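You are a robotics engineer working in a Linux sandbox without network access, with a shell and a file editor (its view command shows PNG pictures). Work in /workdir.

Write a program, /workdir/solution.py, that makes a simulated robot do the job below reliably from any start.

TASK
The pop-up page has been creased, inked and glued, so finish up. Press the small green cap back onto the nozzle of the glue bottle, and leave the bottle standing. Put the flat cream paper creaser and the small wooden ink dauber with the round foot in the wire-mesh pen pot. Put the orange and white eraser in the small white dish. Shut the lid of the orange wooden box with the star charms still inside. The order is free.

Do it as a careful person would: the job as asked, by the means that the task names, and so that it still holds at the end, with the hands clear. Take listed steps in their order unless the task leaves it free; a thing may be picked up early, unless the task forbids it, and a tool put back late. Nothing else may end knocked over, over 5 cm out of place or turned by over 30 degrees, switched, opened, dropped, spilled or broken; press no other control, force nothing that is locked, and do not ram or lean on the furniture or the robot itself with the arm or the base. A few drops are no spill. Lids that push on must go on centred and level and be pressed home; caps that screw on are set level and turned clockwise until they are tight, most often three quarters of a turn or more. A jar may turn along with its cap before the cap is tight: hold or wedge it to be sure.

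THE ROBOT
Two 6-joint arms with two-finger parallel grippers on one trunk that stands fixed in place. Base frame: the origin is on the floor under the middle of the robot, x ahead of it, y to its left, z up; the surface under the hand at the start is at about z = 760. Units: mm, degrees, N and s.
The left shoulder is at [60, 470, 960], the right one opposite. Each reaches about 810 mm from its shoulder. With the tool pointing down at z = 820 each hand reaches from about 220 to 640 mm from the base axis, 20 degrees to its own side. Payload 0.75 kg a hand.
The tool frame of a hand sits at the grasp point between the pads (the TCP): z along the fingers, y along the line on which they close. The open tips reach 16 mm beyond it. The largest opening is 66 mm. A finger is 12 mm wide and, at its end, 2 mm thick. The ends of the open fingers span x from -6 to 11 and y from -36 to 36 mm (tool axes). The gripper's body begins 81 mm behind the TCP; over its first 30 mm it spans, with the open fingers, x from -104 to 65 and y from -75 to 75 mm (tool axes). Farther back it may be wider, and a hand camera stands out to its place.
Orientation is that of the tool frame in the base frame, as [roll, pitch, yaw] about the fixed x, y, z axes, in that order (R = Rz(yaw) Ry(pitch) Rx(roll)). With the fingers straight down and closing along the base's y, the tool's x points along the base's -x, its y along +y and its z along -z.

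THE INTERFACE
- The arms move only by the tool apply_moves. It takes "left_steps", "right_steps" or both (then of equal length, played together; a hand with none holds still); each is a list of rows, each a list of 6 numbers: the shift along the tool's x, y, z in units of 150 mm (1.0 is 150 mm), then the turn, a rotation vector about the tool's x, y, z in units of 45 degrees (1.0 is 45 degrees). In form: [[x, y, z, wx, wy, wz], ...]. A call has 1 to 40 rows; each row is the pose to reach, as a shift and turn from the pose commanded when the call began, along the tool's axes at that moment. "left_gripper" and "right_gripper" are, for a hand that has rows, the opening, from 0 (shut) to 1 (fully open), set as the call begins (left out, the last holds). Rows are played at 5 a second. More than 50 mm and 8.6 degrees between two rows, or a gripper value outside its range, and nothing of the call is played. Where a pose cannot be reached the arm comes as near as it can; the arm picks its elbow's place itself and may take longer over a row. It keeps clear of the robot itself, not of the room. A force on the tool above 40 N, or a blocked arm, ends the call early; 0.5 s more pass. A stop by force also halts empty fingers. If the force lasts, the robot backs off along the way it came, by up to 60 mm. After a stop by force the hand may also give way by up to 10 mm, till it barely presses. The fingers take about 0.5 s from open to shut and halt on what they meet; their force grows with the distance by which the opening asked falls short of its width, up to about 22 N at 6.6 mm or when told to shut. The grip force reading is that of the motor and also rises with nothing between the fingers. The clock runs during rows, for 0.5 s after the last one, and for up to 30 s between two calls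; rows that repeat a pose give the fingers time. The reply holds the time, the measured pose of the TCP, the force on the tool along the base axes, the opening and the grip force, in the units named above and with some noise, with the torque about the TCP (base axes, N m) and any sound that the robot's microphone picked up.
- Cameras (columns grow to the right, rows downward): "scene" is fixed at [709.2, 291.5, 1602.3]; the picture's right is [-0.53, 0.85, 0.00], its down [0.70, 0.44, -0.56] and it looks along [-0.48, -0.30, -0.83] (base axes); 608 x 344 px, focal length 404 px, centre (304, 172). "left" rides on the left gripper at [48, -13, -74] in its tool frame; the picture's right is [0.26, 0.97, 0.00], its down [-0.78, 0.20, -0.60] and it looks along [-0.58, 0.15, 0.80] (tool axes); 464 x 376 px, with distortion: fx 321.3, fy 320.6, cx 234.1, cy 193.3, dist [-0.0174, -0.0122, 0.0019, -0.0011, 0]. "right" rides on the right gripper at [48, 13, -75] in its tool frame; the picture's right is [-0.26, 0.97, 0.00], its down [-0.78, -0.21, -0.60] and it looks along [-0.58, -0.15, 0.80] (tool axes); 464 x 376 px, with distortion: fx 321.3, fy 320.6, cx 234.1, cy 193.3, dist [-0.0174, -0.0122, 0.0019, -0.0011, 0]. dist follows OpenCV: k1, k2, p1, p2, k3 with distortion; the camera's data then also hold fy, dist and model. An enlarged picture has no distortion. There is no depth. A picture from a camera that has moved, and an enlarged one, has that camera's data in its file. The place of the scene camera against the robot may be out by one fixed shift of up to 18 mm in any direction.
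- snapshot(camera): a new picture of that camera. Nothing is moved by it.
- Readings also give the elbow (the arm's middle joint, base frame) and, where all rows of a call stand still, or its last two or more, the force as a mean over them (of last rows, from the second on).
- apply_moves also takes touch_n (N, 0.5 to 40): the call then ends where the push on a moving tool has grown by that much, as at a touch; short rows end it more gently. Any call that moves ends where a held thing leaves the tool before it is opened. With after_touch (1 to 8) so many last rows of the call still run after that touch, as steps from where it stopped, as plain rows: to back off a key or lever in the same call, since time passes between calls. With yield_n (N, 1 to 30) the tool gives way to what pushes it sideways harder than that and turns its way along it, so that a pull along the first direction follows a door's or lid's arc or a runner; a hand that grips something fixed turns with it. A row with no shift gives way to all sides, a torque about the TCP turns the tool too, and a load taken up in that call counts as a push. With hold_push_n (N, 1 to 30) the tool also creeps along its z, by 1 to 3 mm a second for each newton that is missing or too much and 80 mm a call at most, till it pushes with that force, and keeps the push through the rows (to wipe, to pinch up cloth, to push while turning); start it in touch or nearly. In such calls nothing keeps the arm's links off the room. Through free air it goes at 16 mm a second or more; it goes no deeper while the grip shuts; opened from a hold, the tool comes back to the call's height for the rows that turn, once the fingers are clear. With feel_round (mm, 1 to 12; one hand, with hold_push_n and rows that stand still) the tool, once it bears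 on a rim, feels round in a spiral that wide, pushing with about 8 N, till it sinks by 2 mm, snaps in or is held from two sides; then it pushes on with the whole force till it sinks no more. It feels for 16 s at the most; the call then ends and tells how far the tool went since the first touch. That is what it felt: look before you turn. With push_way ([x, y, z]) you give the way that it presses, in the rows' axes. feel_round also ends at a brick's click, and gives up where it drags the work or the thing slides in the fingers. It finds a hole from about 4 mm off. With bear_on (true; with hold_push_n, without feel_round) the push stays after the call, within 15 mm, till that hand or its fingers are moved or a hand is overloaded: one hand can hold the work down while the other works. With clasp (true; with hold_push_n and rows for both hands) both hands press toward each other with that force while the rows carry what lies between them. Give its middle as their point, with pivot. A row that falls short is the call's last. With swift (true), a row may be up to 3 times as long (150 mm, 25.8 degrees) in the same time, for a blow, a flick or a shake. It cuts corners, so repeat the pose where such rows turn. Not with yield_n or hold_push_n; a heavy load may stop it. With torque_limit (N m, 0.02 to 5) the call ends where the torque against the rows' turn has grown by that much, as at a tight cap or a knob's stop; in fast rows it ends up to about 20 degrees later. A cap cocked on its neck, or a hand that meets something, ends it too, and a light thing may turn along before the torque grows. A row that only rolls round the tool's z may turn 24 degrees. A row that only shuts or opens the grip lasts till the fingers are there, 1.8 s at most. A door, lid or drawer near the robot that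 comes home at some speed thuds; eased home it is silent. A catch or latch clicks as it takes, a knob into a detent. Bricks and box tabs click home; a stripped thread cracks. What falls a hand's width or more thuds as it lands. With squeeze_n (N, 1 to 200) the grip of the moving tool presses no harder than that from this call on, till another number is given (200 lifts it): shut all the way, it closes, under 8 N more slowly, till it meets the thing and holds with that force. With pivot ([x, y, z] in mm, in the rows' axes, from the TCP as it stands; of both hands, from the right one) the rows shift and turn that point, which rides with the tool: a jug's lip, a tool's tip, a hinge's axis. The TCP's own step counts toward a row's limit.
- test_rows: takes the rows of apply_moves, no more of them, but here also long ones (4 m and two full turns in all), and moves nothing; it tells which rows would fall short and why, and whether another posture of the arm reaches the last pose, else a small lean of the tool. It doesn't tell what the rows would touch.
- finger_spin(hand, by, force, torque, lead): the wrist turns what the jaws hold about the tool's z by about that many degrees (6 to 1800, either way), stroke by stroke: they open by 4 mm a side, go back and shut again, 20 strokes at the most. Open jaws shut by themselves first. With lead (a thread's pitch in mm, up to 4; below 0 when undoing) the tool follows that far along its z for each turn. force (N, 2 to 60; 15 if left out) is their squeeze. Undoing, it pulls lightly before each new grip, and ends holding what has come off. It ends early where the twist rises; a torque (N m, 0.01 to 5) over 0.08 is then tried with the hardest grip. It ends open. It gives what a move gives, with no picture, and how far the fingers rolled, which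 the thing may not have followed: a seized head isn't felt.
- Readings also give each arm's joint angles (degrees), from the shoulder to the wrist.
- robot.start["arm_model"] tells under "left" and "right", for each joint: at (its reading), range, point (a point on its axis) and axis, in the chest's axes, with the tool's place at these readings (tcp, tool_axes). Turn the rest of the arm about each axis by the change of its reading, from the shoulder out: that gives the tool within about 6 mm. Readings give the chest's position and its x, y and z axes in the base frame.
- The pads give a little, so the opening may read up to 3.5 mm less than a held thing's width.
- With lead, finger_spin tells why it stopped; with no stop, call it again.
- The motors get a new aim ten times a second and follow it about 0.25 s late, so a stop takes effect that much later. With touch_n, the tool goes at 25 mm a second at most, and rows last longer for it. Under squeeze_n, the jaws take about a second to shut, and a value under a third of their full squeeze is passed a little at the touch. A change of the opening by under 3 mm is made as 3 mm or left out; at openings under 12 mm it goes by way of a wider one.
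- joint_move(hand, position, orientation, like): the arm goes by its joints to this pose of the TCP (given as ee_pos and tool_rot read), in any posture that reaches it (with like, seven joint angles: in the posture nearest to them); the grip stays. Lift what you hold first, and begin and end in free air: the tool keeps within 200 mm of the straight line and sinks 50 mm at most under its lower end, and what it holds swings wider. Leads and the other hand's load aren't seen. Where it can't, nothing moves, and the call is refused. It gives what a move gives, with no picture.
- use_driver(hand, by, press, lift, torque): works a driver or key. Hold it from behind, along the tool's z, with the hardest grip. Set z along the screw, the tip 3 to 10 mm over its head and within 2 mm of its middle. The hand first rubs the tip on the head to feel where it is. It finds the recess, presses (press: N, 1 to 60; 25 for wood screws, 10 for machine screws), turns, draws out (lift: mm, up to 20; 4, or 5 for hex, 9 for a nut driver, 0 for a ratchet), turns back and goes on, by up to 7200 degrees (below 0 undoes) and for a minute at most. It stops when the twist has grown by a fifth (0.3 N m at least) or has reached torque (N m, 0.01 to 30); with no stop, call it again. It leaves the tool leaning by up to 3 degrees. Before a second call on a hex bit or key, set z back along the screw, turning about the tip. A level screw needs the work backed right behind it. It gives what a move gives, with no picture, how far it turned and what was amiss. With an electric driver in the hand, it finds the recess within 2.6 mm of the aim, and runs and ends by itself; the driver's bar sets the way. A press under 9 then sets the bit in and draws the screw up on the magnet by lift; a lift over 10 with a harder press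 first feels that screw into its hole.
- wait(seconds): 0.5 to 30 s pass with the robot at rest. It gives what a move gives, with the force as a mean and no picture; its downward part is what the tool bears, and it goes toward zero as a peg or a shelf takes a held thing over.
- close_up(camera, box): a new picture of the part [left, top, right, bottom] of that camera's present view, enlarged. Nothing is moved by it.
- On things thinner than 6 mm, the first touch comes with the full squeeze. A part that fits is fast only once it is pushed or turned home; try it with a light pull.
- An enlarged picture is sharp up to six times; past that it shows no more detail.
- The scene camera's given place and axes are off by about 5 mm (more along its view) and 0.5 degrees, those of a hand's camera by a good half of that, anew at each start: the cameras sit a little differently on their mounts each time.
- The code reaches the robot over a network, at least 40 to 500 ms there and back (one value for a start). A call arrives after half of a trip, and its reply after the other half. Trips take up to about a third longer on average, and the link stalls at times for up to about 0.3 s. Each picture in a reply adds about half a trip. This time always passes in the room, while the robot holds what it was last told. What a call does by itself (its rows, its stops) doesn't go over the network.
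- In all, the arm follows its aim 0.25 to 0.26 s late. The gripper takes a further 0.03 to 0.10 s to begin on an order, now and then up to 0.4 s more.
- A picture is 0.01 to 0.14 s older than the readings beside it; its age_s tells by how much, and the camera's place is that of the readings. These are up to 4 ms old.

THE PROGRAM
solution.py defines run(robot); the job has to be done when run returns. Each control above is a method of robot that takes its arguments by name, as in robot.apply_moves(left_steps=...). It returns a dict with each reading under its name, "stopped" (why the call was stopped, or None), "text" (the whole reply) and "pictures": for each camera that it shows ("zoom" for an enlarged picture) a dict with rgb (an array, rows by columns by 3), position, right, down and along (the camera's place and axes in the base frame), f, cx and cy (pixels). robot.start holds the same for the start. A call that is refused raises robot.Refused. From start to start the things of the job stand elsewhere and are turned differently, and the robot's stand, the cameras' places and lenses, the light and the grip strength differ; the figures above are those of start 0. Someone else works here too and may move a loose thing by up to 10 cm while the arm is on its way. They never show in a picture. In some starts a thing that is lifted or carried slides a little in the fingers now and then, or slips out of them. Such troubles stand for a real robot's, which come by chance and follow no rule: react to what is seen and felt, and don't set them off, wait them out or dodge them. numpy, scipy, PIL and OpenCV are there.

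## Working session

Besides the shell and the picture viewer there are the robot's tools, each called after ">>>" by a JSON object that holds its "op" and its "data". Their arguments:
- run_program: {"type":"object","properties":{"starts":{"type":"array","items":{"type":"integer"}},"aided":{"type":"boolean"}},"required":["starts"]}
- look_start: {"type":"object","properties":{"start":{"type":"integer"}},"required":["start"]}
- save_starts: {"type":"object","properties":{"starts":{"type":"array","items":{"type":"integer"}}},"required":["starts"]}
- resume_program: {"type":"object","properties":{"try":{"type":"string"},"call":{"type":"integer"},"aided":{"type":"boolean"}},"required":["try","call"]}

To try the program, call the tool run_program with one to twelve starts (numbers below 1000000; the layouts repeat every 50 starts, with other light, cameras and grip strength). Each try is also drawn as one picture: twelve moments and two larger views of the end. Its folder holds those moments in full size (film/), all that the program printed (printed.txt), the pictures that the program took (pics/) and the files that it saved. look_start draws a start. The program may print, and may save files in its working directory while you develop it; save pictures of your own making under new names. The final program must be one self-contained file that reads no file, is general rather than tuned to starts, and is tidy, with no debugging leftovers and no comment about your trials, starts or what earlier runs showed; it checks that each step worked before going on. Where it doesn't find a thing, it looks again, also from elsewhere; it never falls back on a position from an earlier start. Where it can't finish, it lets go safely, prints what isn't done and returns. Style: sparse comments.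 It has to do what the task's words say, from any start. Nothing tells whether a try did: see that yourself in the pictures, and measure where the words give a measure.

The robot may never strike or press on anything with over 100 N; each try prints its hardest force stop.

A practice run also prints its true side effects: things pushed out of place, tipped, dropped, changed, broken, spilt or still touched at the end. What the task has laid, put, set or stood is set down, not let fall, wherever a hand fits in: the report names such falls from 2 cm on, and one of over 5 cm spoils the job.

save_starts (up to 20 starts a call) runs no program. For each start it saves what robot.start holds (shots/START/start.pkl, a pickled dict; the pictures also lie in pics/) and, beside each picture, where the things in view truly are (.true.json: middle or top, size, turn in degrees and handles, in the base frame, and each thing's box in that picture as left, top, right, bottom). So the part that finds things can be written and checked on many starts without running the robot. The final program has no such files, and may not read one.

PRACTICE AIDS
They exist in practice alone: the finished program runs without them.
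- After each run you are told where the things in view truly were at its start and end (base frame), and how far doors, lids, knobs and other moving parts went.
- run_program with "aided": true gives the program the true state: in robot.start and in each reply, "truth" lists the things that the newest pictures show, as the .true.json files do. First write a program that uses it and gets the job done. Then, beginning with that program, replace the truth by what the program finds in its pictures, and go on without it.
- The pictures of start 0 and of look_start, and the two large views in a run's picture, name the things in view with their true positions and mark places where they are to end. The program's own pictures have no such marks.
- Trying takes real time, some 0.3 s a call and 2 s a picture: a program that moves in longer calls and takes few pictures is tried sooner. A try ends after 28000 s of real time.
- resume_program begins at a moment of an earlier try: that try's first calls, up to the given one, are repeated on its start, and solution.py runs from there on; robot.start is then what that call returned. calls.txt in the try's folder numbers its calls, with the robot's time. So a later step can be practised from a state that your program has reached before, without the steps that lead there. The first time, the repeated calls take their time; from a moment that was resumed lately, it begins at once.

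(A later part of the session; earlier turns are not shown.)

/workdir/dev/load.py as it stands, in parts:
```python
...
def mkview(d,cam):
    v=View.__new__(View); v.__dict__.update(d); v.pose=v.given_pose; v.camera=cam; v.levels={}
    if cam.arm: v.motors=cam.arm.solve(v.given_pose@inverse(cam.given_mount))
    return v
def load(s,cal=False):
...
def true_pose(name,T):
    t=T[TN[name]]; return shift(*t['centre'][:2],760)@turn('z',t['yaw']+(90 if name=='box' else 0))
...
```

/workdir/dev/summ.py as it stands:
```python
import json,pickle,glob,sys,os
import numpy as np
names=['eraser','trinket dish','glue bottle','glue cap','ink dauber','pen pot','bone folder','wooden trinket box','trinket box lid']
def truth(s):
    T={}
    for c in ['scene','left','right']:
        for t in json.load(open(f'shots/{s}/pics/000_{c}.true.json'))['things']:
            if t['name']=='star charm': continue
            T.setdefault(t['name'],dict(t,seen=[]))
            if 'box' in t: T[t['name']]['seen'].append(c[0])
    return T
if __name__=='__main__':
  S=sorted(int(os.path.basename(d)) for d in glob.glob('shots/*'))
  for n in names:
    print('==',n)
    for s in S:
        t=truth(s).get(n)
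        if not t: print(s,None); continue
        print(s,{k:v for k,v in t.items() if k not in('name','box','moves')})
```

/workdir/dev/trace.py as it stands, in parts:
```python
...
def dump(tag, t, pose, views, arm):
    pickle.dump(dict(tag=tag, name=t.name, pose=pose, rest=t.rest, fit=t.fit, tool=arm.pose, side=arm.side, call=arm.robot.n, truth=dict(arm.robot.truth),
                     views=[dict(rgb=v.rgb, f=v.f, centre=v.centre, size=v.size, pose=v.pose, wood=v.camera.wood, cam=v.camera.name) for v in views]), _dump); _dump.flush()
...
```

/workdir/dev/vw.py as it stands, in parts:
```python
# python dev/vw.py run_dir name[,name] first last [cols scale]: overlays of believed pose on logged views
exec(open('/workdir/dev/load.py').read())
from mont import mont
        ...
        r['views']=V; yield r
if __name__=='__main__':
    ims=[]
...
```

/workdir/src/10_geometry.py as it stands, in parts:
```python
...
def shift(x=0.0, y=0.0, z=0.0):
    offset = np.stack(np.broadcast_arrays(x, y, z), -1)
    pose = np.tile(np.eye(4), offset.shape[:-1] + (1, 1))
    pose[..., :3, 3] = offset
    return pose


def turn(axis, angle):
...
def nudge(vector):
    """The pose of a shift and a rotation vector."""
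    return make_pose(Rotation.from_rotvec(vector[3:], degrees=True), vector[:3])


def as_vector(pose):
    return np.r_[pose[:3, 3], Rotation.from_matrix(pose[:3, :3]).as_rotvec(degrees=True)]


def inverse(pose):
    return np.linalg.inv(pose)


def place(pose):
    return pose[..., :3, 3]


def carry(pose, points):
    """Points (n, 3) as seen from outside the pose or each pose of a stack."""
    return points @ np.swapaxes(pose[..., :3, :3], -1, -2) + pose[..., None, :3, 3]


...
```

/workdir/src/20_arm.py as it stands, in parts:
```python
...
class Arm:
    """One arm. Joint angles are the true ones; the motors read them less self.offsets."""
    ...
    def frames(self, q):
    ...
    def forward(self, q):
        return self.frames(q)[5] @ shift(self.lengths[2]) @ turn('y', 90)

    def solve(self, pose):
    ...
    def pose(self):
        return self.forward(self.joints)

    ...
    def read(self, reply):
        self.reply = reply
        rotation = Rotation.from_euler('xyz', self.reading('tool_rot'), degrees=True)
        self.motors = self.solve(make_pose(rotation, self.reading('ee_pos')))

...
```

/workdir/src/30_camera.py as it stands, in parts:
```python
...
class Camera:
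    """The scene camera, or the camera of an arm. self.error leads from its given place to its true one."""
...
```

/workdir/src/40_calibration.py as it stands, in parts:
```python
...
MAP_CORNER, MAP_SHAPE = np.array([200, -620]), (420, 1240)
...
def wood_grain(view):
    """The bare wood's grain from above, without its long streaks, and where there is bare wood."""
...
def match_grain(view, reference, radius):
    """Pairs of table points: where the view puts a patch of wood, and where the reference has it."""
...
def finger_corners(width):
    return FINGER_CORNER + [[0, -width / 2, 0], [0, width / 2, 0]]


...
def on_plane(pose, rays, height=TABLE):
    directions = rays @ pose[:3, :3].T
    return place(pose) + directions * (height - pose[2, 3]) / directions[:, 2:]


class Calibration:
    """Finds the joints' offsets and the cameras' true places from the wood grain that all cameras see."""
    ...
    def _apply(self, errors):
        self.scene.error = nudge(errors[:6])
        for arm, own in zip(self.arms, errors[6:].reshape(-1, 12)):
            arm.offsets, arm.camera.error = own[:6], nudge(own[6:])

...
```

>>> {"op": "run_program", "data": {"starts": [0,3,5], "aided": true}}

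```text
start 0: the program ran to its end; ended at 313 s after 153 calls; force stops 0; side effects: none; picture: runs/017_start0/film.png
truly, at the start (base frame, mm): eraser middle [265.0, -47.0, 766.0], turned 70.0 degrees; trinket dish middle [322.0, 101.0, 773.0], turned -77.0 degrees; glue bottle middle [470.0, -72.0, 845.0], turned -3.0 degrees; ink dauber middle [463.0, 288.0, 795.0], turned -168.0 degrees; pen pot middle [448.0, 100.0, 809.0], turned -99.0 degrees; trinket box lid middle [480.0, -180.0, 821.0], turned to 110.0 degrees (shut 0.0, open 110.0); bone folder middle [303.0, 305.0, 763.0], turned 150.0 degrees; star charm middle [422.0, -152.0, 765.0], turned -81.0 degrees; wooden trinket box middle [430.0, -180.0, 774.0], turned -90.0 degrees; star charm middle [439.0, -181.0, 765.0], turned -61.0 degrees; star charm middle [423.0, -210.0, 765.0], turned -41.0 degrees; glue cap middle [450.0, 20.0, 771.0], turned -90.0 degrees; kelp sticker middle [543.0, -104.0, 774.0], its own corners [[529.0, -75.0, 774.0], [529.0, -132.0, 774.0], [557.0, -132.0, 774.0], [557.0, -75.0, 774.0]], 100% lying open; sailing boat chipboard shape middle [548.0, 83.0, 775.0], turned -90.0 degrees; fair winds sticker middle [576.0, -104.0, 774.0], its own corners [[564.0, -75.0, 774.0], [564.0, -132.0, 774.0], [588.0, -132.0, 774.0], [588.0, -75.0, 774.0]], 100% lying open; seahorse chipboard shape middle [560.0, 149.0, 775.0], turned -90.0 degrees
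truly, at the end (base frame, mm): eraser middle [265.0, -47.0, 766.0], turned 70.0 degrees; trinket dish middle [322.0, 101.0, 773.0], turned -77.0 degrees; glue bottle middle [470.0, -72.0, 845.0], turned -3.0 degrees; ink dauber middle [463.0, 288.0, 795.0], turned -168.0 degrees; pen pot middle [448.0, 100.0, 809.0], turned -99.0 degrees; trinket box lid middle [480.0, -180.0, 821.0], turned to 110.0 degrees (shut 0.0, open 110.0); bone folder middle [303.0, 305.0, 763.0], turned 150.0 degrees; star charm middle [423.0, -210.0, 765.0], turned -41.0 degrees
truly, parts that move: trinket box lid turns from 0 (shut) to 110 (open) degrees: 110 at the start, 110 to 110 on the way, 110 at the end; journal cover turns from 0 (shut) to 190 (open) degrees: -0 at the start, -0 to -0 on the way, -0 at the end; first journal insert turns from 0 (shut) to 180 (open) degrees: -0 at the start, -0 to -0 on the way, -0 at the end; second journal insert turns from 0 (shut) to 175 (open) degrees: -0 at the start, -0 to -0 on the way, -0 at the end; third journal insert turns from 0 (shut) to 160 (open) degrees: -0 at the start, -0 to -0 on the way, -0 at the end; stapler arm turns from 0 (shut) to 7 (open) degrees: -0 at the start, -0 to -0 on the way, -0 at the end

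start 3: the program ran to its end; ended at 271 s after 154 calls; force stops 0; side effects: none; picture: runs/017_start3/film.png
truly, at the start (base frame, mm): eraser middle [325.0, -208.0, 766.0], turned -87.0 degrees; trinket dish middle [296.0, -10.0, 773.0], turned -8.0 degrees; glue bottle middle [421.0, -92.0, 845.0], turned 106.0 degrees; ink dauber middle [460.0, 303.0, 795.0], turned -68.0 degrees; pen pot middle [432.0, 69.0, 809.0], turned 109.0 degrees; trinket box lid middle [480.0, -230.0, 821.0], turned to 110.0 degrees (shut 0.0, open 110.0); bone folder middle [324.0, 316.0, 763.0], turned -134.0 degrees; glue cap middle [450.0, -30.0, 771.0], turned -90.0 degrees; sailing boat chipboard shape middle [548.0, 33.0, 775.0], turned -90.0 degrees; seahorse chipboard shape middle [560.0, 99.0, 775.0], turned -90.0 degrees; lighthouse chipboard shape middle [562.0, 70.0, 775.0], turned -90.0 degrees; kelp chipboard shape middle [550.0, -11.0, 775.0], turned -90.0 degrees; star charm middle [422.0, -202.0, 765.0], turned -81.0 degrees; wooden trinket box middle [430.0, -230.0, 774.0], turned -90.0 degrees; starfish sticker middle [571.0, -92.0, 774.0], its own corners [[551.0, -66.0, 774.0], [551.0, -118.0, 774.0], [601.0, -118.0, 774.0], [601.0, -66.0, 774.0]], 100% lying open; star charm middle [423.0, -260.0, 765.0], turned -41.0 degrees
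truly, at the end (base frame, mm): eraser middle [325.0, -208.0, 766.0], turned -87.0 degrees; trinket dish middle [296.0, -10.0, 773.0], turned -8.0 degrees; glue bottle middle [421.0, -92.0, 845.0], turned 106.0 degrees; ink dauber middle [460.0, 303.0, 795.0], turned -68.0 degrees; pen pot middle [432.0, 69.0, 809.0], turned 109.0 degrees; trinket box lid middle [480.0, -230.0, 821.0], turned to 110.0 degrees (shut 0.0, open 110.0); bone folder middle [324.0, 316.0, 763.0], turned -134.0 degrees; star charm middle [423.0, -260.0, 765.0], turned -41.0 degrees; wooden trinket box middle [430.0, -230.0, 774.0], turned -90.0 degrees; star charm middle [439.0, -231.0, 765.0], turned -61.0 degrees
truly, parts that move: trinket box lid turns from 0 (shut) to 110 (open) degrees: 110 at the start, 110 to 110 on the way, 110 at the end; journal cover turns from 0 (shut) to 190 (open) degrees: -0 at the start, -0 to -0 on the way, -0 at the end; first journal insert turns from 0 (shut) to 180 (open) degrees: -0 at the start, -0 to -0 on the way, -0 at the end; second journal insert turns from 0 (shut) to 175 (open) degrees: -0 at the start, -0 to -0 on the way, -0 at the end; third journal insert turns from 0 (shut) to 160 (open) degrees: -0 at the start, -0 to -0 on the way, -0 at the end; stapler arm turns from 0 (shut) to 7 (open) degrees: -0 at the start, -0 to -0 on the way, -0 at the end

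start 5: the program crashed; ended at 218 s after 109 calls; force stops 1, the hardest at 40 N; side effects: none; picture: runs/017_start5/film.png
truly, at the start (base frame, mm): eraser middle [443.0, -75.0, 766.0], turned 173.0 degrees; trinket dish middle [302.0, 5.0, 773.0], turned 108.0 degrees; glue bottle middle [473.0, -137.0, 845.0], turned 159.0 degrees; ink dauber middle [323.0, 154.0, 795.0], turned -17.0 degrees; pen pot middle [436.0, 127.0, 809.0], turned 6.0 degrees; trinket box lid middle [480.0, -230.0, 821.0], turned to 110.0 degrees (shut 0.0, open 110.0); bone folder middle [287.0, 252.0, 763.0], turned 12.0 degrees; star charm middle [422.0, -202.0, 765.0], turned -81.0 degrees; wooden trinket box middle [430.0, -230.0, 774.0], turned -90.0 degrees; star charm middle [439.0, -231.0, 765.0], turned -61.0 degrees; star charm middle [423.0, -260.0, 765.0], turned -41.0 degrees; glue cap middle [450.0, -30.0, 771.0], turned -90.0 degrees; kelp sticker middle [543.0, -154.0, 774.0], its own corners [[529.0, -125.0, 774.0], [529.0, -182.0, 774.0], [557.0, -182.0, 774.0], [557.0, -125.0, 774.0]], 100% lying open; fair winds sticker middle [576.0, -154.0, 774.0], its own corners [[564.0, -125.0, 774.0], [564.0, -182.0, 774.0], [588.0, -182.0, 774.0], [588.0, -125.0, 774.0]], 100% lying open; starfish sticker middle [571.0, -92.0, 774.0], its own corners [[551.0, -66.0, 774.0], [551.0, -118.0, 774.0], [601.0, -118.0, 774.0], [601.0, -66.0, 774.0]], 100% lying open; kelp chipboard shape middle [550.0, -11.0, 775.0], turned -90.0 degrees
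truly, at the end (base frame, mm): eraser middle [443.0, -75.0, 766.0], turned 173.0 degrees; trinket dish middle [302.0, 5.0, 773.0], turned 108.0 degrees; glue bottle middle [473.0, -137.0, 845.0], turned 159.0 degrees; ink dauber middle [323.0, 154.0, 795.0], turned -17.0 degrees; pen pot middle [436.0, 127.0, 809.0], turned 6.0 degrees; trinket box lid middle [480.0, -230.0, 821.0], turned to 110.0 degrees (shut 0.0, open 110.0); bone folder middle [287.0, 252.0, 763.0], turned 12.0 degrees; glue cap middle [450.0, -30.0, 771.0], turned -90.0 degrees; sailing boat chipboard shape middle [548.0, 33.0, 775.0], turned -90.0 degrees; seahorse chipboard shape middle [560.0, 99.0, 775.0], turned -90.0 degrees; kelp chipboard shape middle [550.0, -11.0, 775.0], turned -90.0 degrees; lighthouse chipboard shape middle [562.0, 70.0, 775.0], turned -90.0 degrees; starfish sticker middle [571.0, -92.0, 774.0], its own corners [[551.0, -66.0, 774.0], [551.0, -118.0, 774.0], [601.0, -118.0, 774.0], [601.0, -66.0, 774.0]], 100% lying open; wooden trinket box middle [430.0, -230.0, 774.0], turned -90.0 degrees; star charm middle [439.0, -231.0, 765.0], turned -61.0 degrees; kelp sticker middle [543.0, -154.0, 774.0], its own corners [[529.0, -125.0, 774.0], [529.0, -182.0, 774.0], [557.0, -182.0, 774.0], [557.0, -125.0, 774.0]], 100% lying open
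truly, parts that move: trinket box lid turns from 0 (shut) to 110 (open) degrees: 110 at the start, 110 to 110 on the way, 110 at the end; journal cover turns from 0 (shut) to 190 (open) degrees: -0 at the start, -0 to -0 on the way, -0 at the end; first journal insert turns from 0 (shut) to 180 (open) degrees: -0 at the start, -0 to -0 on the way, -0 at the end; second journal insert turns from 0 (shut) to 175 (open) degrees: -0 at the start, -0 to -0 on the way, -0 at the end; third journal insert turns from 0 (shut) to 160 (open) degrees: -0 at the start, -0 to -0 on the way, -0 at the end
Traceback (most recent call last):
  File "solution.py", line 1367, in run
    arm.travel(arm.forward(cur)); v = arm.camera.shoot(); v.lag = arm.command - arm.motors; extra.append(v)
    ~~~~~~~~~~^^^^^^^^^^^^^^^^^^
  File "solution.py", line 1155, in travel
    self.follow(np.clip(raised, *(self.limits + self.offsets[:, None] + [-4, 4]).T)[1:], 36)
    ~~~~~~~~~~~^^^^^^^^^^^^^^^^^^^^^^^^^^^^^^^^^^^^^^^^^^^^^^^^^^^^^^^^^^^^^^^^^^^^^^^^^^^^^
  File "solution.py", line 1142, in follow
    raise Trouble(f'the arm stopped: {stopped}')
<run_path>.Trouble: the arm stopped: stopped in row 3 (right hand): the force on the tool passed its limit at 40 N (the readings are from after the stop); the commanded pose is now the measured one
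```

```bash
cd /workdir; cat > dev/kin1.py <<'E'
exec(open('/workdir/dev/load.py').read())
def load2(p):
    L=pickle.load(open(p,'rb')); robot=types.SimpleNamespace(start=L['start'])
    arms=[Arm(robot,k) for k in('left','right')]; A=dict(left=arms[0].camera,right=arms[1].camera,scene=Camera(robot))
    mk=lambda d:mkview(d,A[d['cam']])
    V=[mk(d) for d in L['views']]; X=[mk(d) for d in L['extra']]; tips=[(mk(d),w,p) for d,w,p in L['tips']]
    scene=[v for v in V if v.cam=='scene']; hand=[v for v in V if v.cam!='scene']
    C=Calibration(arms,scene,hand,tips); C.errors=L['errors']; C._apply(C.errors)
    for v in V+X: v.pose=v.camera.true_pose(v)
    return C,X
def reference(C):
    ref=np.zeros(MAP_SHAPE,np.float32)
    for v in C.scene_views:
        g,w=wood_grain(v); ref=np.where(w>0,g,ref)
    return ref
if __name__=='__main__':
    C,X=load2(sys.argv[1]); print(C.errors); ref=reference(C); out=[]
    for v in C.hand_views+X:
        p0=v.pose.copy(); pairs=None
        for rad in (20,5,3):
            pairs=match_grain(v,ref,rad)
            if pairs is None: break
            rays=carry(inverse(v.pose),pairs[:,0])
            def f(x):
                P=carry(inverse(p0@nudge(x)),pairs[:,1]); return np.r_[(P*rays[:,2:]/P[:,2:]-rays)[:,:2].ravel()/.35,x/[5,5,5,2,2,2]]
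            r=least_squares(f,np.zeros(6),loss='soft_l1'); v.pose=p0@nudge(r.x)
        if pairs is None or len(pairs)<20: continue
        M=inverse(v.camera.mount); t0,t1=p0@M,v.pose@M; sd=np.sqrt(np.diag(np.linalg.inv(r.jac.T@r.jac)))
        out.append((v.cam,v.motors,rays,pairs[:,1],v.pose,hasattr(v,'lag')))
        print(v.cam[0],'x' if hasattr(v,'lag') else ' ',np.array2string(v.motors,formatter={'all':lambda x:'%4.0f'%x}),'%3d'%len(pairs),'tool d',np.array2string(as_vector(inverse(t0)@t1),formatter={'all':lambda x:'%5.1f'%x}),'dz %.1f'%(t1[2,3]-t0[2,3]),'sd %.1f'%sd[:3].max())
    pickle.dump(out,open(sys.argv[1].replace('log.pkl','reg.pkl'),'wb'))
E
export OMP_NUM_THREADS=1 OPENBLAS_NUM_THREADS=1; (python dev/kin1.py runs/017_start0/log.pkl > /tmp/a.txt 2>&1 & python dev/kin1.py runs/017_start3/log.pkl > /tmp/b.txt 2>&1; wait); cat /tmp/a.txt; head -2 /tmp/b.txt; grep ' x ' /tmp/b.txt | awk 'NR%2'
```

```text
[-18.7   1.7  -1.5  -0.5  -0.1  -0.3   0.2  -0.   -0.   -1.8  -2.3   1.7   1.2  -1.3  -1.1  -0.    0.1   0.    2.2   0.1   0.   -6.6  -1.4   1.5  -0.7   1.7  -5.9  -0.2  -0.   -0.1]
l   [ -18  -91  102   -3   88  -18] 113 tool d [  1.1   0.5   0.6   0.0   0.0   0.0] dz -0.5 sd 0.8
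l   [ -48  -85   94   -4   85  -47] 154 tool d [  0.7  -0.0   0.1   0.0  -0.0   0.0] dz 0.0 sd 0.4
l   [ -62  -60   62   -0   89  -52] 141 tool d [ -0.5  -0.5  -0.4   0.1  -0.1   0.0] dz 0.5 sd 0.4
l   [ -39  -64   70    0   83   42] 106 tool d [  0.1   0.3  -0.2  -0.1  -0.1  -0.1] dz 0.2 sd 0.5
l   [ -29  -72   82   10   76  108] 185 tool d [  0.1   0.2   0.0   0.1  -0.0  -0.0] dz 0.0 sd 0.3
l   [ -43  -60   67  -19   89  -71] 133 tool d [  0.1  -1.1  -0.1  -0.1   0.1  -0.0] dz 0.2 sd 0.5
l   [ -22  -91  107   -5   60   19]  61 tool d [  0.4   0.4   1.0   0.1  -0.0   0.1] dz -1.0 sd 1.1
r   [  18  -91  102    3   88   18] 189 tool d [ -0.1   0.3  -0.9  -0.2  -0.2   0.0] dz 0.9 sd 0.4
r   [  48  -85   94    4   85   47] 198 tool d [  0.6  -0.1   0.8   0.1  -0.0  -0.0] dz -0.8 sd 0.3
r   [  62  -60   61    0   89   53] 158 tool d [  0.1   0.5   1.9   0.2   0.1  -0.1] dz -2.0 sd 0.4
r   [  38  -64   70   -0   84  -42]  94 tool d [ -0.3  -0.2  -0.4  -0.1   0.2  -0.0] dz 0.4 sd 0.6
r   [  29  -71   81  -10   77 -109] 185 tool d [ -0.0   0.7  -0.9  -0.1   0.0  -0.1] dz 0.8 sd 0.4
r   [  43  -60   67   19   89   71] 194 tool d [ -0.8   0.5   0.6  -0.0   0.0   0.0] dz -0.8 sd 0.3
r   [  22  -91  107    5   60  -20]  75 tool d [ -0.1  -0.4  -1.1   0.1  -0.2   0.1] dz 1.1 sd 0.9
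l x [ -47  -93  115  -15   47   35] 147 tool d [ -0.9  -1.0   1.0  -0.2  -0.2   0.0] dz -0.5 sd 0.3
l x [   1 -112  130  -26   69   81] 145 tool d [ -0.1  -2.0   2.1  -0.2   0.0   0.1] dz -1.8 sd 0.3
l x [ -69  -55   69   32   77   89] 101 tool d [  2.2   2.0   0.2   0.2  -0.3   0.0] dz 0.9 sd 0.5
l x [ -82  -24   23   55  115   74] 141 tool d [  2.2   2.1  -0.5   0.2  -0.3   0.0] dz 2.1 sd 0.3
l x [ -22  -30   23  -22  111  112] 106 tool d [  0.6  -0.9   1.9  -0.2  -0.1  -0.2] dz -2.0 sd 0.4
l x [ -59  -30   24    8   74  164] 128 tool d [  2.8  -0.2   0.2   0.1  -0.1  -0.1] dz 1.0 sd 0.5
l x [ -15  -73   89    5   68  158] 135 tool d [ -0.5   0.1   0.7   0.1  -0.2  -0.0] dz -0.7 sd 0.4
l x [ -64  -68   93   12   29  163] 153 tool d [  2.1   0.4   0.9  -0.0  -0.0  -0.0] dz 0.6 sd 0.4
l x [ -57 -122  146   43   22  128] 195 tool d [  1.1   1.2   0.7   0.1  -0.2   0.1] dz 0.5 sd 0.3
l x [ -77  -83  117   88   31   73] 226 tool d [  2.2   1.0   1.8   0.1  -0.0  -0.0] dz 1.0 sd 0.2
l x [ -77 -106  137   59   76   61] 126 tool d [  0.8   0.7   0.2   0.0  -0.3   0.1] dz 0.5 sd 0.5
l x [ -29  -55   66   -5  102  -20] 127 tool d [  1.1  -0.5   1.0  -0.1  -0.2  -0.1] dz -0.5 sd 0.6
l x [  13  -70  100  -47   88  -57] 164 tool d [  0.7   2.3   1.5   0.1  -0.2   0.2] dz -0.4 sd 0.4
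l x [  30 -107  138  -59   79  -63] 182 tool d [  0.5   2.8   1.7   0.1  -0.3   0.2] dz -0.5 sd 0.3
l x [  13 -144  152  -56   57 -104] 205 tool d [  0.1   2.3   1.8   0.1  -0.3   0.2] dz -0.8 sd 0.2
l x [ -39 -120  145  -63   16 -110] 185 tool d [  0.6   1.5   1.9  -0.1   0.2   0.1] dz -0.4 sd 0.3
l x [ -51  -86  121  -92   17  -79] 189 tool d [  2.1   0.7   1.7  -0.0  -0.1   0.1] dz 0.8 sd 0.3
l x [ -58  -46   62  -25   24 -150] 214 tool d [  2.8  -0.5   1.8   0.1  -0.1   0.1] dz 1.3 sd 0.2
l x [ -45  -25   24  -47   60 -118] 180 tool d [  1.7  -1.3   1.1   0.3  -0.3   0.1] dz 0.8 sd 0.3
l x [ -34  -32   23    5  111 -164] 146 tool d [  0.1   0.0   1.1  -0.2  -0.2  -0.2] dz -1.1 sd 0.3
l x [ -24  -67   80   -1   71 -164] 149 tool d [  0.4   0.3   1.0  -0.0  -0.4  -0.0] dz -1.0 sd 0.4
l x [ -13 -103  125   -8   44 -162] 136 tool d [ -0.7   2.3   0.2   0.3  -0.1   0.2] dz -0.6 sd 0.5
l x [ -50  -78  108  -13   19 -164] 169 tool d [  1.7   0.7   1.3  -0.0  -0.1   0.1] dz 0.2 sd 0.3
l x [ -66  -85  105   21   76 -105] 129 tool d [  0.5  -0.8  -0.2  -0.2   0.1   0.0] dz 0.0 sd 0.5
l x [ -77  -48   55   24   91 -104] 143 tool d [ -0.1  -1.7  -0.7  -0.1  -0.1  -0.0] dz 0.7 sd 0.3
l x [   3  -37   47  -48  116  -63] 136 tool d [  0.5   0.8   1.7  -0.1  -0.3  -0.0] dz -0.4 sd 0.4
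r x [  43  -58   68    6   89   -7]  94 tool d [ -1.1  -1.5   0.3  -0.3   0.3   0.0] dz -0.4 sd 0.6
r x [  48  -30   23   25   83  -51] 134 tool d [  1.0  -1.7   2.5  -0.1   0.0   0.1] dz -2.7 sd 0.3
r x [  85  -25   24  -47   99  -88] 123 tool d [ -3.9   0.5   4.2  -0.8   0.0  -0.7] dz -5.6 sd 0.4
r x [  61  -43   53   -6   41 -162] 155 tool d [ -2.9   1.2   2.9  -0.5  -0.2  -0.2] dz -4.1 sd 0.4
r x [  34  -76   94    1   58 -163] 150 tool d [ -0.0   0.9  -0.5  -0.1  -0.0   0.1] dz 0.5 sd 0.4
r x [   2  -54   65   28   95 -126] 159 tool d [  0.6  -0.2  -2.8   0.3  -0.2  -0.1] dz 2.3 sd 0.3
r x [  24  -30   21   11  116 -164] 164 tool d [  1.1   1.2  -0.9  -0.0  -0.2  -0.3] dz 0.6 sd 0.3
r x [  69  -79  112  -76   18  -88] 193 tool d [ -3.4   1.4   1.2  -0.6  -0.6  -0.3] dz -3.5 sd 0.2
r x [  68 -138  151  -52   57  -98] 220 tool d [  0.1   0.1  -1.3  -0.2   0.1  -0.3] dz 0.8 sd 0.3
r x [  83  -78  111  -47   89  -54] 206 tool d [ -2.0   2.7   1.2  -0.7   0.3  -0.6] dz -2.4 sd 0.2
r x [  56  -75   96   13   44  -14] 136 tool d [  0.7  -1.2   1.2   0.1   0.2   0.1] dz -1.4 sd 0.3
r x [ -10  -43   58   59  105   63] 191 tool d [  1.2   1.0  -3.5  -0.5   0.2  -0.2] dz 2.8 sd 0.3
r x [  32  -32   37   61   70   98] 113 tool d [ -1.7   2.0  -0.5  -0.4  -0.1  -0.0] dz -1.1 sd 0.4
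r x [  34  -58   67    5   86  160] 156 tool d [ -0.2   1.0   0.5   0.0  -0.2   0.0] dz -0.5 sd 0.4
r x [  33  -31   23    2  115  161] 174 tool d [ -0.1   1.8   0.3   0.0  -0.2  -0.2] dz -0.3 sd 0.3
r x [   3  -77   99   37   63   95] 203 tool d [ -0.3   1.1  -2.3  -0.5   0.3   0.1] dz 1.9 sd 0.4
r x [  -9 -106  137   70   52   77] 206 tool d [  0.6   2.4  -2.3  -0.7   0.3   0.1] dz 2.0 sd 0.3
r x [ -16 -143  152   62   48  107] 237 tool d [  3.8   3.3  -2.0  -0.7   0.9  -0.1] dz 4.3 sd 0.2
r x [  20 -119  143   23   20  158] 199 tool d [  1.7   1.6  -1.4  -0.4   0.6   0.0] dz 2.2 sd 0.3
r x [  45  -76  105   22   22  158] 159 tool d [ -0.5   1.9   0.4  -0.4  -0.2   0.1] dz -0.6 sd 0.4
r x [  57  -46   62   18   26  164] 174 tool d [ -3.0   2.2   2.0  -0.5  -0.3  -0.1] dz -3.5 sd 0.3
r x [  75  -36   33  -13   90   76] 111 tool d [  0.9   0.1   4.4   0.6  -0.0  -0.2] dz -4.4 sd 0.4
r x [  55  -99  118  -11   64   67] 191 tool d [  0.9  -0.9   0.4   0.2  -0.1  -0.1] dz -0.7 sd 0.2
r x [  38  -87  121  105   17   71] 197 tool d [ -1.2   2.9  -0.8  -0.8  -0.5  -0.0] dz -0.7 sd 0.2
r x [  -2 -100  121   35   67  -91] 161 tool d [ -1.0  -1.6  -2.4   0.3  -0.3   0.1] dz 2.6 sd 0.3
r x [  36 -121  145   -6   19 -166] 194 tool d [  1.1   1.6  -1.0  -0.3   0.3  -0.0] dz 1.5 sd 0.3
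[16.6 -4.8 -9.2  0.3 -0.8 -0.5  2.   0.   0.  -2.8  3.4  1.5 -1.3  0.9  3.3 -0.2 -0.1 -0.2 -1.  -0.1 -0.   4.8 -0.8  2.3 -1.3 -1.5 -5.2 -0.1 -0.   0.1]
l   [ -18  -91  102   -3   88  -18] 173 tool d [ -1.7  -0.6  -0.5   0.1   0.0   0.0] dz 0.1 sd 0.3
l x [ -47  -97  115    5   65  -30] 141 tool d [  0.1   0.6   0.0   0.1  -0.1   0.0] dz -0.0 sd 0.3
l x [  12  -70  100  -46   82  -57] 188 tool d [  0.6  -1.7   0.8  -0.3   0.3  -0.2] dz -0.0 sd 0.3
l x [ -35 -105  137  -82   21  -82] 148 tool d [ -1.5  -2.5  -1.7  -0.3   0.5  -0.2] dz -0.4 sd 0.3
l x [  28 -107  138  -58   73  -63] 164 tool d [  0.2  -2.1   0.4  -0.2   0.4  -0.4] dz -0.0 sd 0.3
l x [ -24 -130  148  -11   23 -163] 154 tool d [  3.1  -1.7   0.6  -0.1   0.9  -1.4] dz 1.8 sd 0.3
l x [ -22  -63   76    1   69 -162] 171 tool d [  2.3   0.5  -0.3  -0.0   0.3   0.0] dz 0.5 sd 0.3
l x [ -81  -31   24   22   94  -89]  98 tool d [  2.7   3.0   0.2   0.2  -0.2   0.0] dz -1.1 sd 0.4
l x [ -51  -35   43  -52   45 -111] 101 tool d [ -1.9   2.6  -1.6  -0.3  -0.1  -0.2] dz -0.8 sd 0.7
l x [ -79 -106  137   60   70   61] 162 tool d [  1.0  -0.6   0.8  -0.5   0.4  -0.1] dz 0.3 sd 0.3
l x [ -60 -122  146   45   17  128] 147 tool d [  0.9  -1.5  -0.6  -0.3   0.9  -1.2] dz 1.1 sd 0.3
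l x [ -17  -73   90    6   62  158] 139 tool d [  1.8   1.6  -0.3  -0.2   0.3  -0.0] dz 0.6 sd 0.3
l x [ -61  -30   23    9   69  164] 114 tool d [ -2.1   0.7  -1.1   0.1   0.2   0.1] dz 0.1 sd 0.5
l x [ -86  -25   24   58  115   71] 115 tool d [ -0.4  -4.1   0.4  -0.5   0.7  -0.4] dz -0.5 sd 0.4
r x [   3  -89  110   18   71 -100] 107 tool d [  0.0  -1.3   1.4  -0.2   0.1  -0.2] dz -1.4 sd 0.4
r x [  69 -101  133  -67   57  -76]  55 tool d [  0.9  -0.2   1.0   0.8   0.4   0.7] dz 0.1 sd 0.8
r x [  46  -58   69   -5   88   -8]  56 tool d [  1.0   1.2  -0.4   0.3  -0.1   0.1] dz 0.5 sd 1.1
r x [  88  -24   23  -59   99  -89] 117 tool d [  0.8   4.8  -3.3   0.4   0.2   0.9] dz 2.7 sd 0.4
r x [  72  -79  112  -89   17  -87] 190 tool d [  1.1   0.3  -2.5   0.4   0.9   0.4] dz 2.3 sd 0.2
r x [ -18  -86  119   53   76   56]  45 tool d [ -1.7   0.7   1.4   0.6   0.5  -0.1] dz -2.2 sd 0.7
r x [  64  -51   71    5   24  166] 147 tool d [ -1.2  -2.0  -3.9   0.4   0.7   0.2] dz 1.7 sd 0.3
r x [  42  -66   94   64   39   85] 148 tool d [ -0.1  -2.3  -1.7   0.6   0.7  -0.0] dz 0.9 sd 0.3
r x [  -7  -43   58   48  105   62]  85 tool d [ -2.3  -0.7   2.4   0.5   0.3   0.1] dz -3.2 sd 0.6
r x [  75  -45   51  -30   96  109]  29 tool d [  0.1  -2.1  -0.5  -0.3  -0.1   0.4] dz 0.5 sd 1.2
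```

```bash
cd /workdir; cat > dev/kin2.py <<'E'
exec(open('/workdir/dev/kin1.py').read().split("if __name__")[0])
C,X=load2(sys.argv[1]); R=pickle.load(open(sys.argv[1].replace('log.pkl','reg.pkl'),'rb')); rng=np.random.default_rng(0)
S0=C.scene_views[0].pose.copy(); K=30; D={}
for a in C.arms:
    r=[x for x in R if x[0]==a.side and len(x[2])>=40]; I=[rng.choice(len(x[2]),K,False) for x in r]
    D[a.side]=(np.array([x[1] for x in r]),np.array([x[2][i] for x,i in zip(r,I)]),np.array([carry(inverse(S0),x[3][i]) for x,i in zip(r,I)]))
def grav(a,q):
    F=a.frames(q); T=a.forward(q); ax=[f[:,:3,k] for f,k in zip(F,(2,1,1,0,1,0))]; o=[place(f) for f in F]
    M=[(1,.8,place(F[1]@shift(200))),(2,.32,place(F[2]@shift(110))),(3,.41,place(F[3]@shift(260))),(4,.11,place(F[4]@shift(45))),(5,.42,place(T@shift(-25,0,-105)))]
    return np.stack([sum((np.cross((c-o[j])/1000,[0,0,-9.81*m])*ax[j]).sum(1) for k,m,c in M if k>=j) for j in range(6)],1)
GR=dict(off=[2,.05,.05,4,3,3],mount=[3,3,4,.3,.3,.3],off2=[0,2,2,0,0,0],gain=[1]*6,sin=[1]*6,cos=[1]*6,sag=[0,.3,.5,2,2,10],play=[0,0,0,.5,.5,.5],base=[3,3,3,1,1,0],length=[2,2,2,0,0,0],tool=[2,2,2,1,1,0],skew=[.5]*6,side=[2]*6)
def fk(a,q,p):
    g=grav(a,q); z=np.zeros(6); P=lambda k:p.get(k,z); r=np.radians(q)
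    q=q+P('off')+P('off2')+P('gain')*r+P('sin')*np.sin(r)+P('cos')*np.cos(r)+P('sag')*g+P('play')*np.tanh(g/[1,1,1,.05,.05,.02])
    q=q.T; l=a.lengths+P('length')[:3]; s=P('skew'); d=P('side')
    T=shift(*a.shoulder)@nudge(P('base'))@turn('z',q[0])@shift(d[0],d[1])@turn('x',s[0])@turn('y',q[1])@shift(l[0])@turn('x',s[1])@turn('z',s[2])@turn('y',q[2])@shift(0,0,d[2])@turn('z',s[3])@turn('x',q[3])@shift(l[1],d[3],d[4])@turn('z',s[4])@turn('y',q[4])@shift(0,0,d[5])@turn('z',s[5])@turn('x',q[5])
    return T@shift(l[2])@turn('y',90)@nudge(P('tool'))
def fit(groups,show=False):
    sp=np.r_[C.SCENE_SPREAD,np.tile(np.concatenate([GR[g] for g in groups]),2)]; 
    def split(x): return x[:6],[dict(zip(groups,o.reshape(-1,6))) for o in x[6:].reshape(2,-1)]
    def res(u):
        sc,PP=split(u*sp); Sp=C.scene_views[0].given_pose@nudge(sc); o=[]
        for a,p in zip(C.arms,PP):
            q,rays,sr=D[a.side]; mount=a.camera.given_mount@nudge(p['mount']); cam=fk(a,q,p)@mount
            W=on_plane(Sp,sr.reshape(-1,3)).reshape(sr.shape); L=np.einsum('nkj,nji->nki',W-place(cam)[:,None],cam[:,:3,:3])
            o.append((L*rays[...,2:]/L[...,2:]-rays)[...,:2].ravel()/1.5)
            for v,w,px in C.fingertips:
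                if v.camera.arm is a:
                    c=carry(inverse(mount),finger_corners(w)); o.append((v.centre+v.f*c[:,:2]/c[:,2:]-px).ravel()/1.5)
        return np.r_[np.concatenate(o),u]
    r=least_squares(res,np.zeros(len(sp))); print('%-50s rms %.2f prior %.0f'%(groups[2:],1.5*np.sqrt(np.mean(r.fun[:-len(sp)]**2)),(r.x**2).sum()),flush=True)
    if show:
        sc,PP=split(r.x*sp); print(' scene',sc)
        for g in groups: print('  %-6s'%g,PP[0][g].round(2).tolist(),PP[1][g].round(2).tolist())
if len(sys.argv)>2:
    for g in sys.argv[2:]: fit(['off','mount']+[k for k in g.split(',') if k],True)
else:
    fit(['off','mount'],True)
    for g in list(GR)[2:]: fit(['off','mount',g])
    fit(list(GR),True)
E
export OMP_NUM_THREADS=1 OPENBLAS_NUM_THREADS=1; (python dev/kin2.py runs/017_start0/log.pkl > /tmp/a.txt 2>&1 & python dev/kin2.py runs/017_start3/log.pkl > /tmp/b.txt 2>&1; wait); cat /tmp/a.txt /tmp/b.txt
```

```text
[]                                                 rms 1.22 prior 72
 scene [-24.   -0.7  -2.8  -0.6   0.3  -0. ]
  off    [0.19, -0.07, -0.1, -1.64, -2.26, 2.08] [1.7, 0.35, -0.02, -6.04, -1.43, 1.04]
  mount  [1.07, -1.81, -0.44, -0.06, 0.27, 0.0] [-1.47, 2.18, -6.91, -0.23, 0.04, 0.07]
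['off2']                                           rms 1.22 prior 17
['gain']                                           rms 0.86 prior 223
['sin']                                            rms 1.01 prior 150
['cos']                                            rms 0.84 prior 70
['sag']                                            rms 0.81 prior 49
['play']                                           rms 1.01 prior 180
['base']                                           rms 0.73 prior 92
['length']                                         rms 1.06 prior 73
['tool']                                           rms 1.21 prior 73
['skew']                                           rms 1.19 prior 66
['side']                                           rms 0.95 prior 165
['off2', 'gain', 'sin', 'cos', 'sag', 'play', 'base', 'length', 'tool', 'skew', 'side'] rms 0.40 prior 21
 scene [-17.1   2.4  -0.6  -0.5  -0.1  -0.3]
  off    [0.36, -0.0, 0.0, -1.49, -2.53, 1.98] [1.74, 0.0, -0.0, -6.02, -1.42, 1.17]
  mount  [1.34, -1.37, 0.06, 0.02, 0.05, -0.08] [-1.0, 2.09, -6.25, -0.04, -0.03, -0.04]
  off2   [-0.0, -0.37, 0.46, -0.0, -0.0, 0.0] [-0.0, 1.82, -0.04, 0.0, 0.0, -0.0]
  gain   [-0.0, -0.1, -0.15, -0.09, 0.33, -0.01] [0.2, 1.1, 0.03, -0.38, -0.09, 0.0]
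  sin    [-0.01, 0.22, 0.09, 0.22, -0.18, 0.01] [-0.11, -0.3, 0.19, 0.46, 0.09, 0.03]
  cos    [0.11, 0.12, -0.22, -0.08, 0.32, 0.03] [0.21, -0.9, -0.16, -0.02, -0.22, -0.0]
  sag    [0.0, 0.02, -0.08, 0.32, -0.2, -0.02] [-0.0, 0.04, -0.04, 0.28, 0.1, 0.9]
  play   [-0.0, -0.0, -0.0, -0.01, 0.02, 0.01] [0.0, -0.0, -0.0, 0.01, -0.0, 0.08]
  base   [-0.43, -0.57, -0.89, -0.04, 0.3, 0.0] [-0.39, 1.56, 3.36, -0.19, -0.68, 0.0]
  length [0.28, 0.45, 0.15, -0.0, 0.0, 0.0] [-1.64, 1.18, 0.12, -0.0, -0.0, 0.0]
  tool   [0.8, 0.1, 0.15, -0.21, -0.11, -0.0] [-0.61, 0.23, 0.12, 0.03, -0.18, 0.0]
  skew   [0.03, 0.05, 0.02, 0.01, 0.02, -0.08] [0.09, 0.04, -0.02, -0.08, 0.12, -0.08]
  side   [-0.46, -0.47, 0.6, -0.06, 0.23, 0.09] [0.12, 0.2, -0.48, -0.19, -0.4, -0.19]
[]                                                 rms 1.80 prior 72
 scene [ 17.9  -4.7 -12.    0.3  -0.9  -0.6]
  off    [1.95, 0.11, 0.05, -2.77, 3.37, 1.27] [-0.56, -0.19, -0.28, 4.5, -0.46, 2.69]
  mount  [-1.92, 2.76, -0.3, 0.21, 0.05, -0.18] [-0.9, -0.53, -6.61, 0.1, -0.08, 0.02]
['off2']                                           rms 1.80 prior 20
['gain']                                           rms 1.16 prior 321
['sin']                                            rms 1.39 prior 94
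['cos']                                            rms 1.15 prior 162
['sag']                                            rms 1.30 prior 233
['play']                                           rms 1.73 prior 87
['base']                                           rms 1.09 prior 139
['length']                                         rms 1.10 prior 129
['tool']                                           rms 1.80 prior 71
['skew']                                           rms 1.57 prior 65
['side']                                           rms 1.41 prior 263
['off2', 'gain', 'sin', 'cos', 'sag', 'play', 'base', 'length', 'tool', 'skew', 'side'] rms 0.53 prior 31
 scene [ 10.5  -6.4 -11.9   0.2  -0.6  -0.4]
  off    [1.33, 0.0, 0.0, -2.65, 2.46, 0.85] [-0.38, 0.0, -0.0, 4.44, -1.17, 2.85]
  mount  [-2.02, 1.75, 1.6, -0.02, -0.0, -0.19] [-0.97, -1.33, -5.35, 0.04, -0.04, 0.06]
  off2   [0.0, 0.4, 1.68, -0.0, 0.0, 0.0] [0.0, 0.89, -0.76, -0.0, -0.0, -0.0]
  gain   [-0.31, 0.84, -0.42, -0.21, 0.79, 0.01] [-0.17, 1.11, 0.04, -0.19, 0.44, 0.01]
  sin    [0.31, -0.77, 0.08, 0.26, -0.41, 0.0] [0.27, -0.86, -0.12, 0.26, -0.08, -0.04]
  cos    [0.25, -0.32, -0.71, -0.18, 0.72, 0.11] [-0.01, -0.42, 0.03, -0.05, 0.47, -0.0]
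  sag    [-0.0, 0.07, -0.3, 0.01, 0.05, -1.57] [0.0, -0.07, 0.15, 0.49, 0.16, 0.47]
  play   [-0.0, 0.0, 0.0, 0.01, 0.0, -0.14] [0.0, -0.0, -0.0, -0.04, -0.05, 0.03]
  base   [1.92, 2.94, -3.57, -0.41, -0.28, -0.0] [-2.79, -2.91, -1.61, 0.43, 0.22, -0.0]
  length [-1.29, -1.25, -0.49, 0.0, -0.0, -0.0] [-1.24, -0.06, -0.46, -0.0, -0.0, 0.0]
  tool   [0.97, -0.19, -0.49, 0.07, 0.03, -0.0] [-0.17, -0.27, -0.46, -0.05, 0.06, -0.0]
  skew   [-0.02, 0.0, -0.16, -0.17, -0.16, 0.13] [0.12, -0.12, -0.14, -0.22, 0.02, -0.08]
  side   [-0.34, -1.61, 1.93, -0.1, 0.9, -0.06] [-0.89, 0.13, -0.08, 0.72, 0.31, -0.71]
```

```bash
cd /workdir; cat > dev/kin3.py <<'E'
src=open('/workdir/dev/kin2.py').read().split("def fit(")[0]; exec(src)
groups=list(GR); sp=np.r_[C.SCENE_SPREAD,np.tile(np.concatenate([GR[g] for g in groups]),2)]; N=6*len(groups)
def split(x): return x[:6],[dict(zip(groups,o.reshape(-1,6))) for o in x[6:].reshape(2,-1)]
def res(x):
    sc,PP=split(x); Sp=C.scene_views[0].given_pose@nudge(sc); o=[]
    for a,p in zip(C.arms,PP):
        q,rays,sr=D[a.side]; mount=a.camera.given_mount@nudge(p['mount']); cam=fk(a,q,p)@mount
        W=on_plane(Sp,sr.reshape(-1,3)).reshape(sr.shape); L=np.einsum('nkj,nji->nki',W-place(cam)[:,None],cam[:,:3,:3])
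        o.append((L*rays[...,2:]/L[...,2:]-rays)[...,:2].ravel())
        for v,w,px in C.fingertips:
            if v.camera.arm is a:
                c=carry(inverse(mount),finger_corners(w)); o.append((v.centre+v.f*c[:,:2]/c[:,2:]-px).ravel())
    return np.concatenate(o)
x0=np.zeros(len(sp)); x0[:6]=C.errors[:6]; x0[6:18]=C.errors[6:18]; x0[6+N:18+N]=C.errors[18:]
r0=res(x0); J=np.array([(res(x0+.01*e)-r0)/.01 for e in np.eye(len(sp))]).T
pickle.dump((J,r0-J@x0,sp,groups),open(sys.argv[1].replace('log.pkl','lin.pkl'),'wb'))
E
cat > dev/kin4.py <<'E'
import pickle,numpy as np,glob
np.set_printoptions(suppress=True,precision=2,linewidth=190)
DD=[pickle.load(open(f,'rb')) for f in sorted(glob.glob('/workdir/runs/017*/lin.pkl'))]; groups=DD[0][3]; N=6*len(groups)
def fit(S,show=False):
    o=[]
    for J,r,sp,_ in DD:
        I=np.r_[:6,6+np.array(S),6+N+np.array(S)]; A=J[:,I]*sp[I]*3; u=-np.linalg.solve(A.T@A+np.eye(len(I))*2,A.T@r); o.append(np.sqrt(np.mean((A@u+r)**2)))
        if show: x=u*sp[I]*3; print(x[:6]); print(x[6:].reshape(2,-1))
    return np.array(o)
S=list(range(12))
for k in range(12):
    c=sorted((fit(S+[i]).sum(),i) for i in range(N) if i not in S and DD[0][2][6+i]>0); S.append(c[0][1]); print(groups[S[-1]//6],S[-1]%6,fit(S),[(groups[i//6],i%6,round(float(f),2)) for f,i in c[:4]])
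    if k==4: fit(S,True)
E
export OMP_NUM_THREADS=1 OPENBLAS_NUM_THREADS=1; (python dev/kin3.py runs/017_start0/log.pkl & python dev/kin3.py runs/017_start3/log.pkl; wait); python dev/kin4.py
```

```text
cos 1 [0.9  1.19] [('cos', 1, 2.09), ('gain', 1, 2.11), ('sag', 1, 2.15), ('gain', 2, 2.2)]
base 1 [0.83 0.96] [('base', 1, 1.79), ('base', 4, 1.86), ('length', 0, 1.86), ('base', 2, 1.9)]
base 4 [0.66 0.96] [('base', 4, 1.61), ('sin', 1, 1.62), ('sag', 2, 1.62), ('sag', 1, 1.63)]
sin 1 [0.58 0.87] [('sin', 1, 1.45), ('sag', 2, 1.48), ('sag', 1, 1.49), ('length', 1, 1.52)]
sag 2 [0.56 0.82] [('sag', 2, 1.37), ('sag', 1, 1.38), ('base', 3, 1.4), ('skew', 4, 1.4)]
[-17.76   3.    -0.84  -0.5   -0.02  -0.28]
[[ 0.46 -0.12  0.23 -1.66 -2.21  2.34  0.85 -1.73 -0.29 -0.06  0.43 -0.22  0.01 -0.48  0.26  0.11 -0.09]
 [ 1.9  -0.    0.57 -6.06 -1.61  1.06 -1.27  1.46 -5.58 -0.3   0.06  0.02  0.56  1.52 -0.74 -0.57 -0.16]]
[ 17.7   -6.67 -17.36   0.26  -0.92  -0.62]
[[ 1.65 -0.7   1.01 -2.78  3.25  1.29 -1.88  2.14  0.12  0.17  0.1  -0.47  0.58  4.77 -0.31 -0.69 -0.3 ]
 [-0.34 -0.38  0.06  4.59 -0.48  2.89 -0.87 -1.1  -6.12  0.11 -0.07  0.05  0.09 -4.7   0.02 -0.21 -0.23]]
skew 4 [0.55 0.77] [('skew', 4, 1.32), ('base', 3, 1.32), ('length', 0, 1.33), ('length', 1, 1.33)]
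base 3 [0.52 0.74] [('base', 3, 1.26), ('skew', 5, 1.27), ('length', 0, 1.27), ('length', 1, 1.27)]
cos 4 [0.5  0.72] [('cos', 4, 1.22), ('skew', 5, 1.22), ('gain', 4, 1.22), ('side', 4, 1.22)]
skew 5 [0.5  0.68] [('skew', 5, 1.18), ('gain', 1, 1.19), ('side', 1, 1.2), ('skew', 0, 1.2)]
gain 1 [0.49 0.66] [('gain', 1, 1.15), ('tool', 0, 1.16), ('side', 1, 1.16), ('length', 0, 1.16)]
off2 1 [0.48 0.64] [('off2', 1, 1.11), ('tool', 0, 1.13), ('skew', 2, 1.13), ('side', 1, 1.13)]
skew 2 [0.48 0.62] [('skew', 2, 1.1), ('side', 1, 1.1), ('tool', 0, 1.1), ('skew', 0, 1.1)]
```

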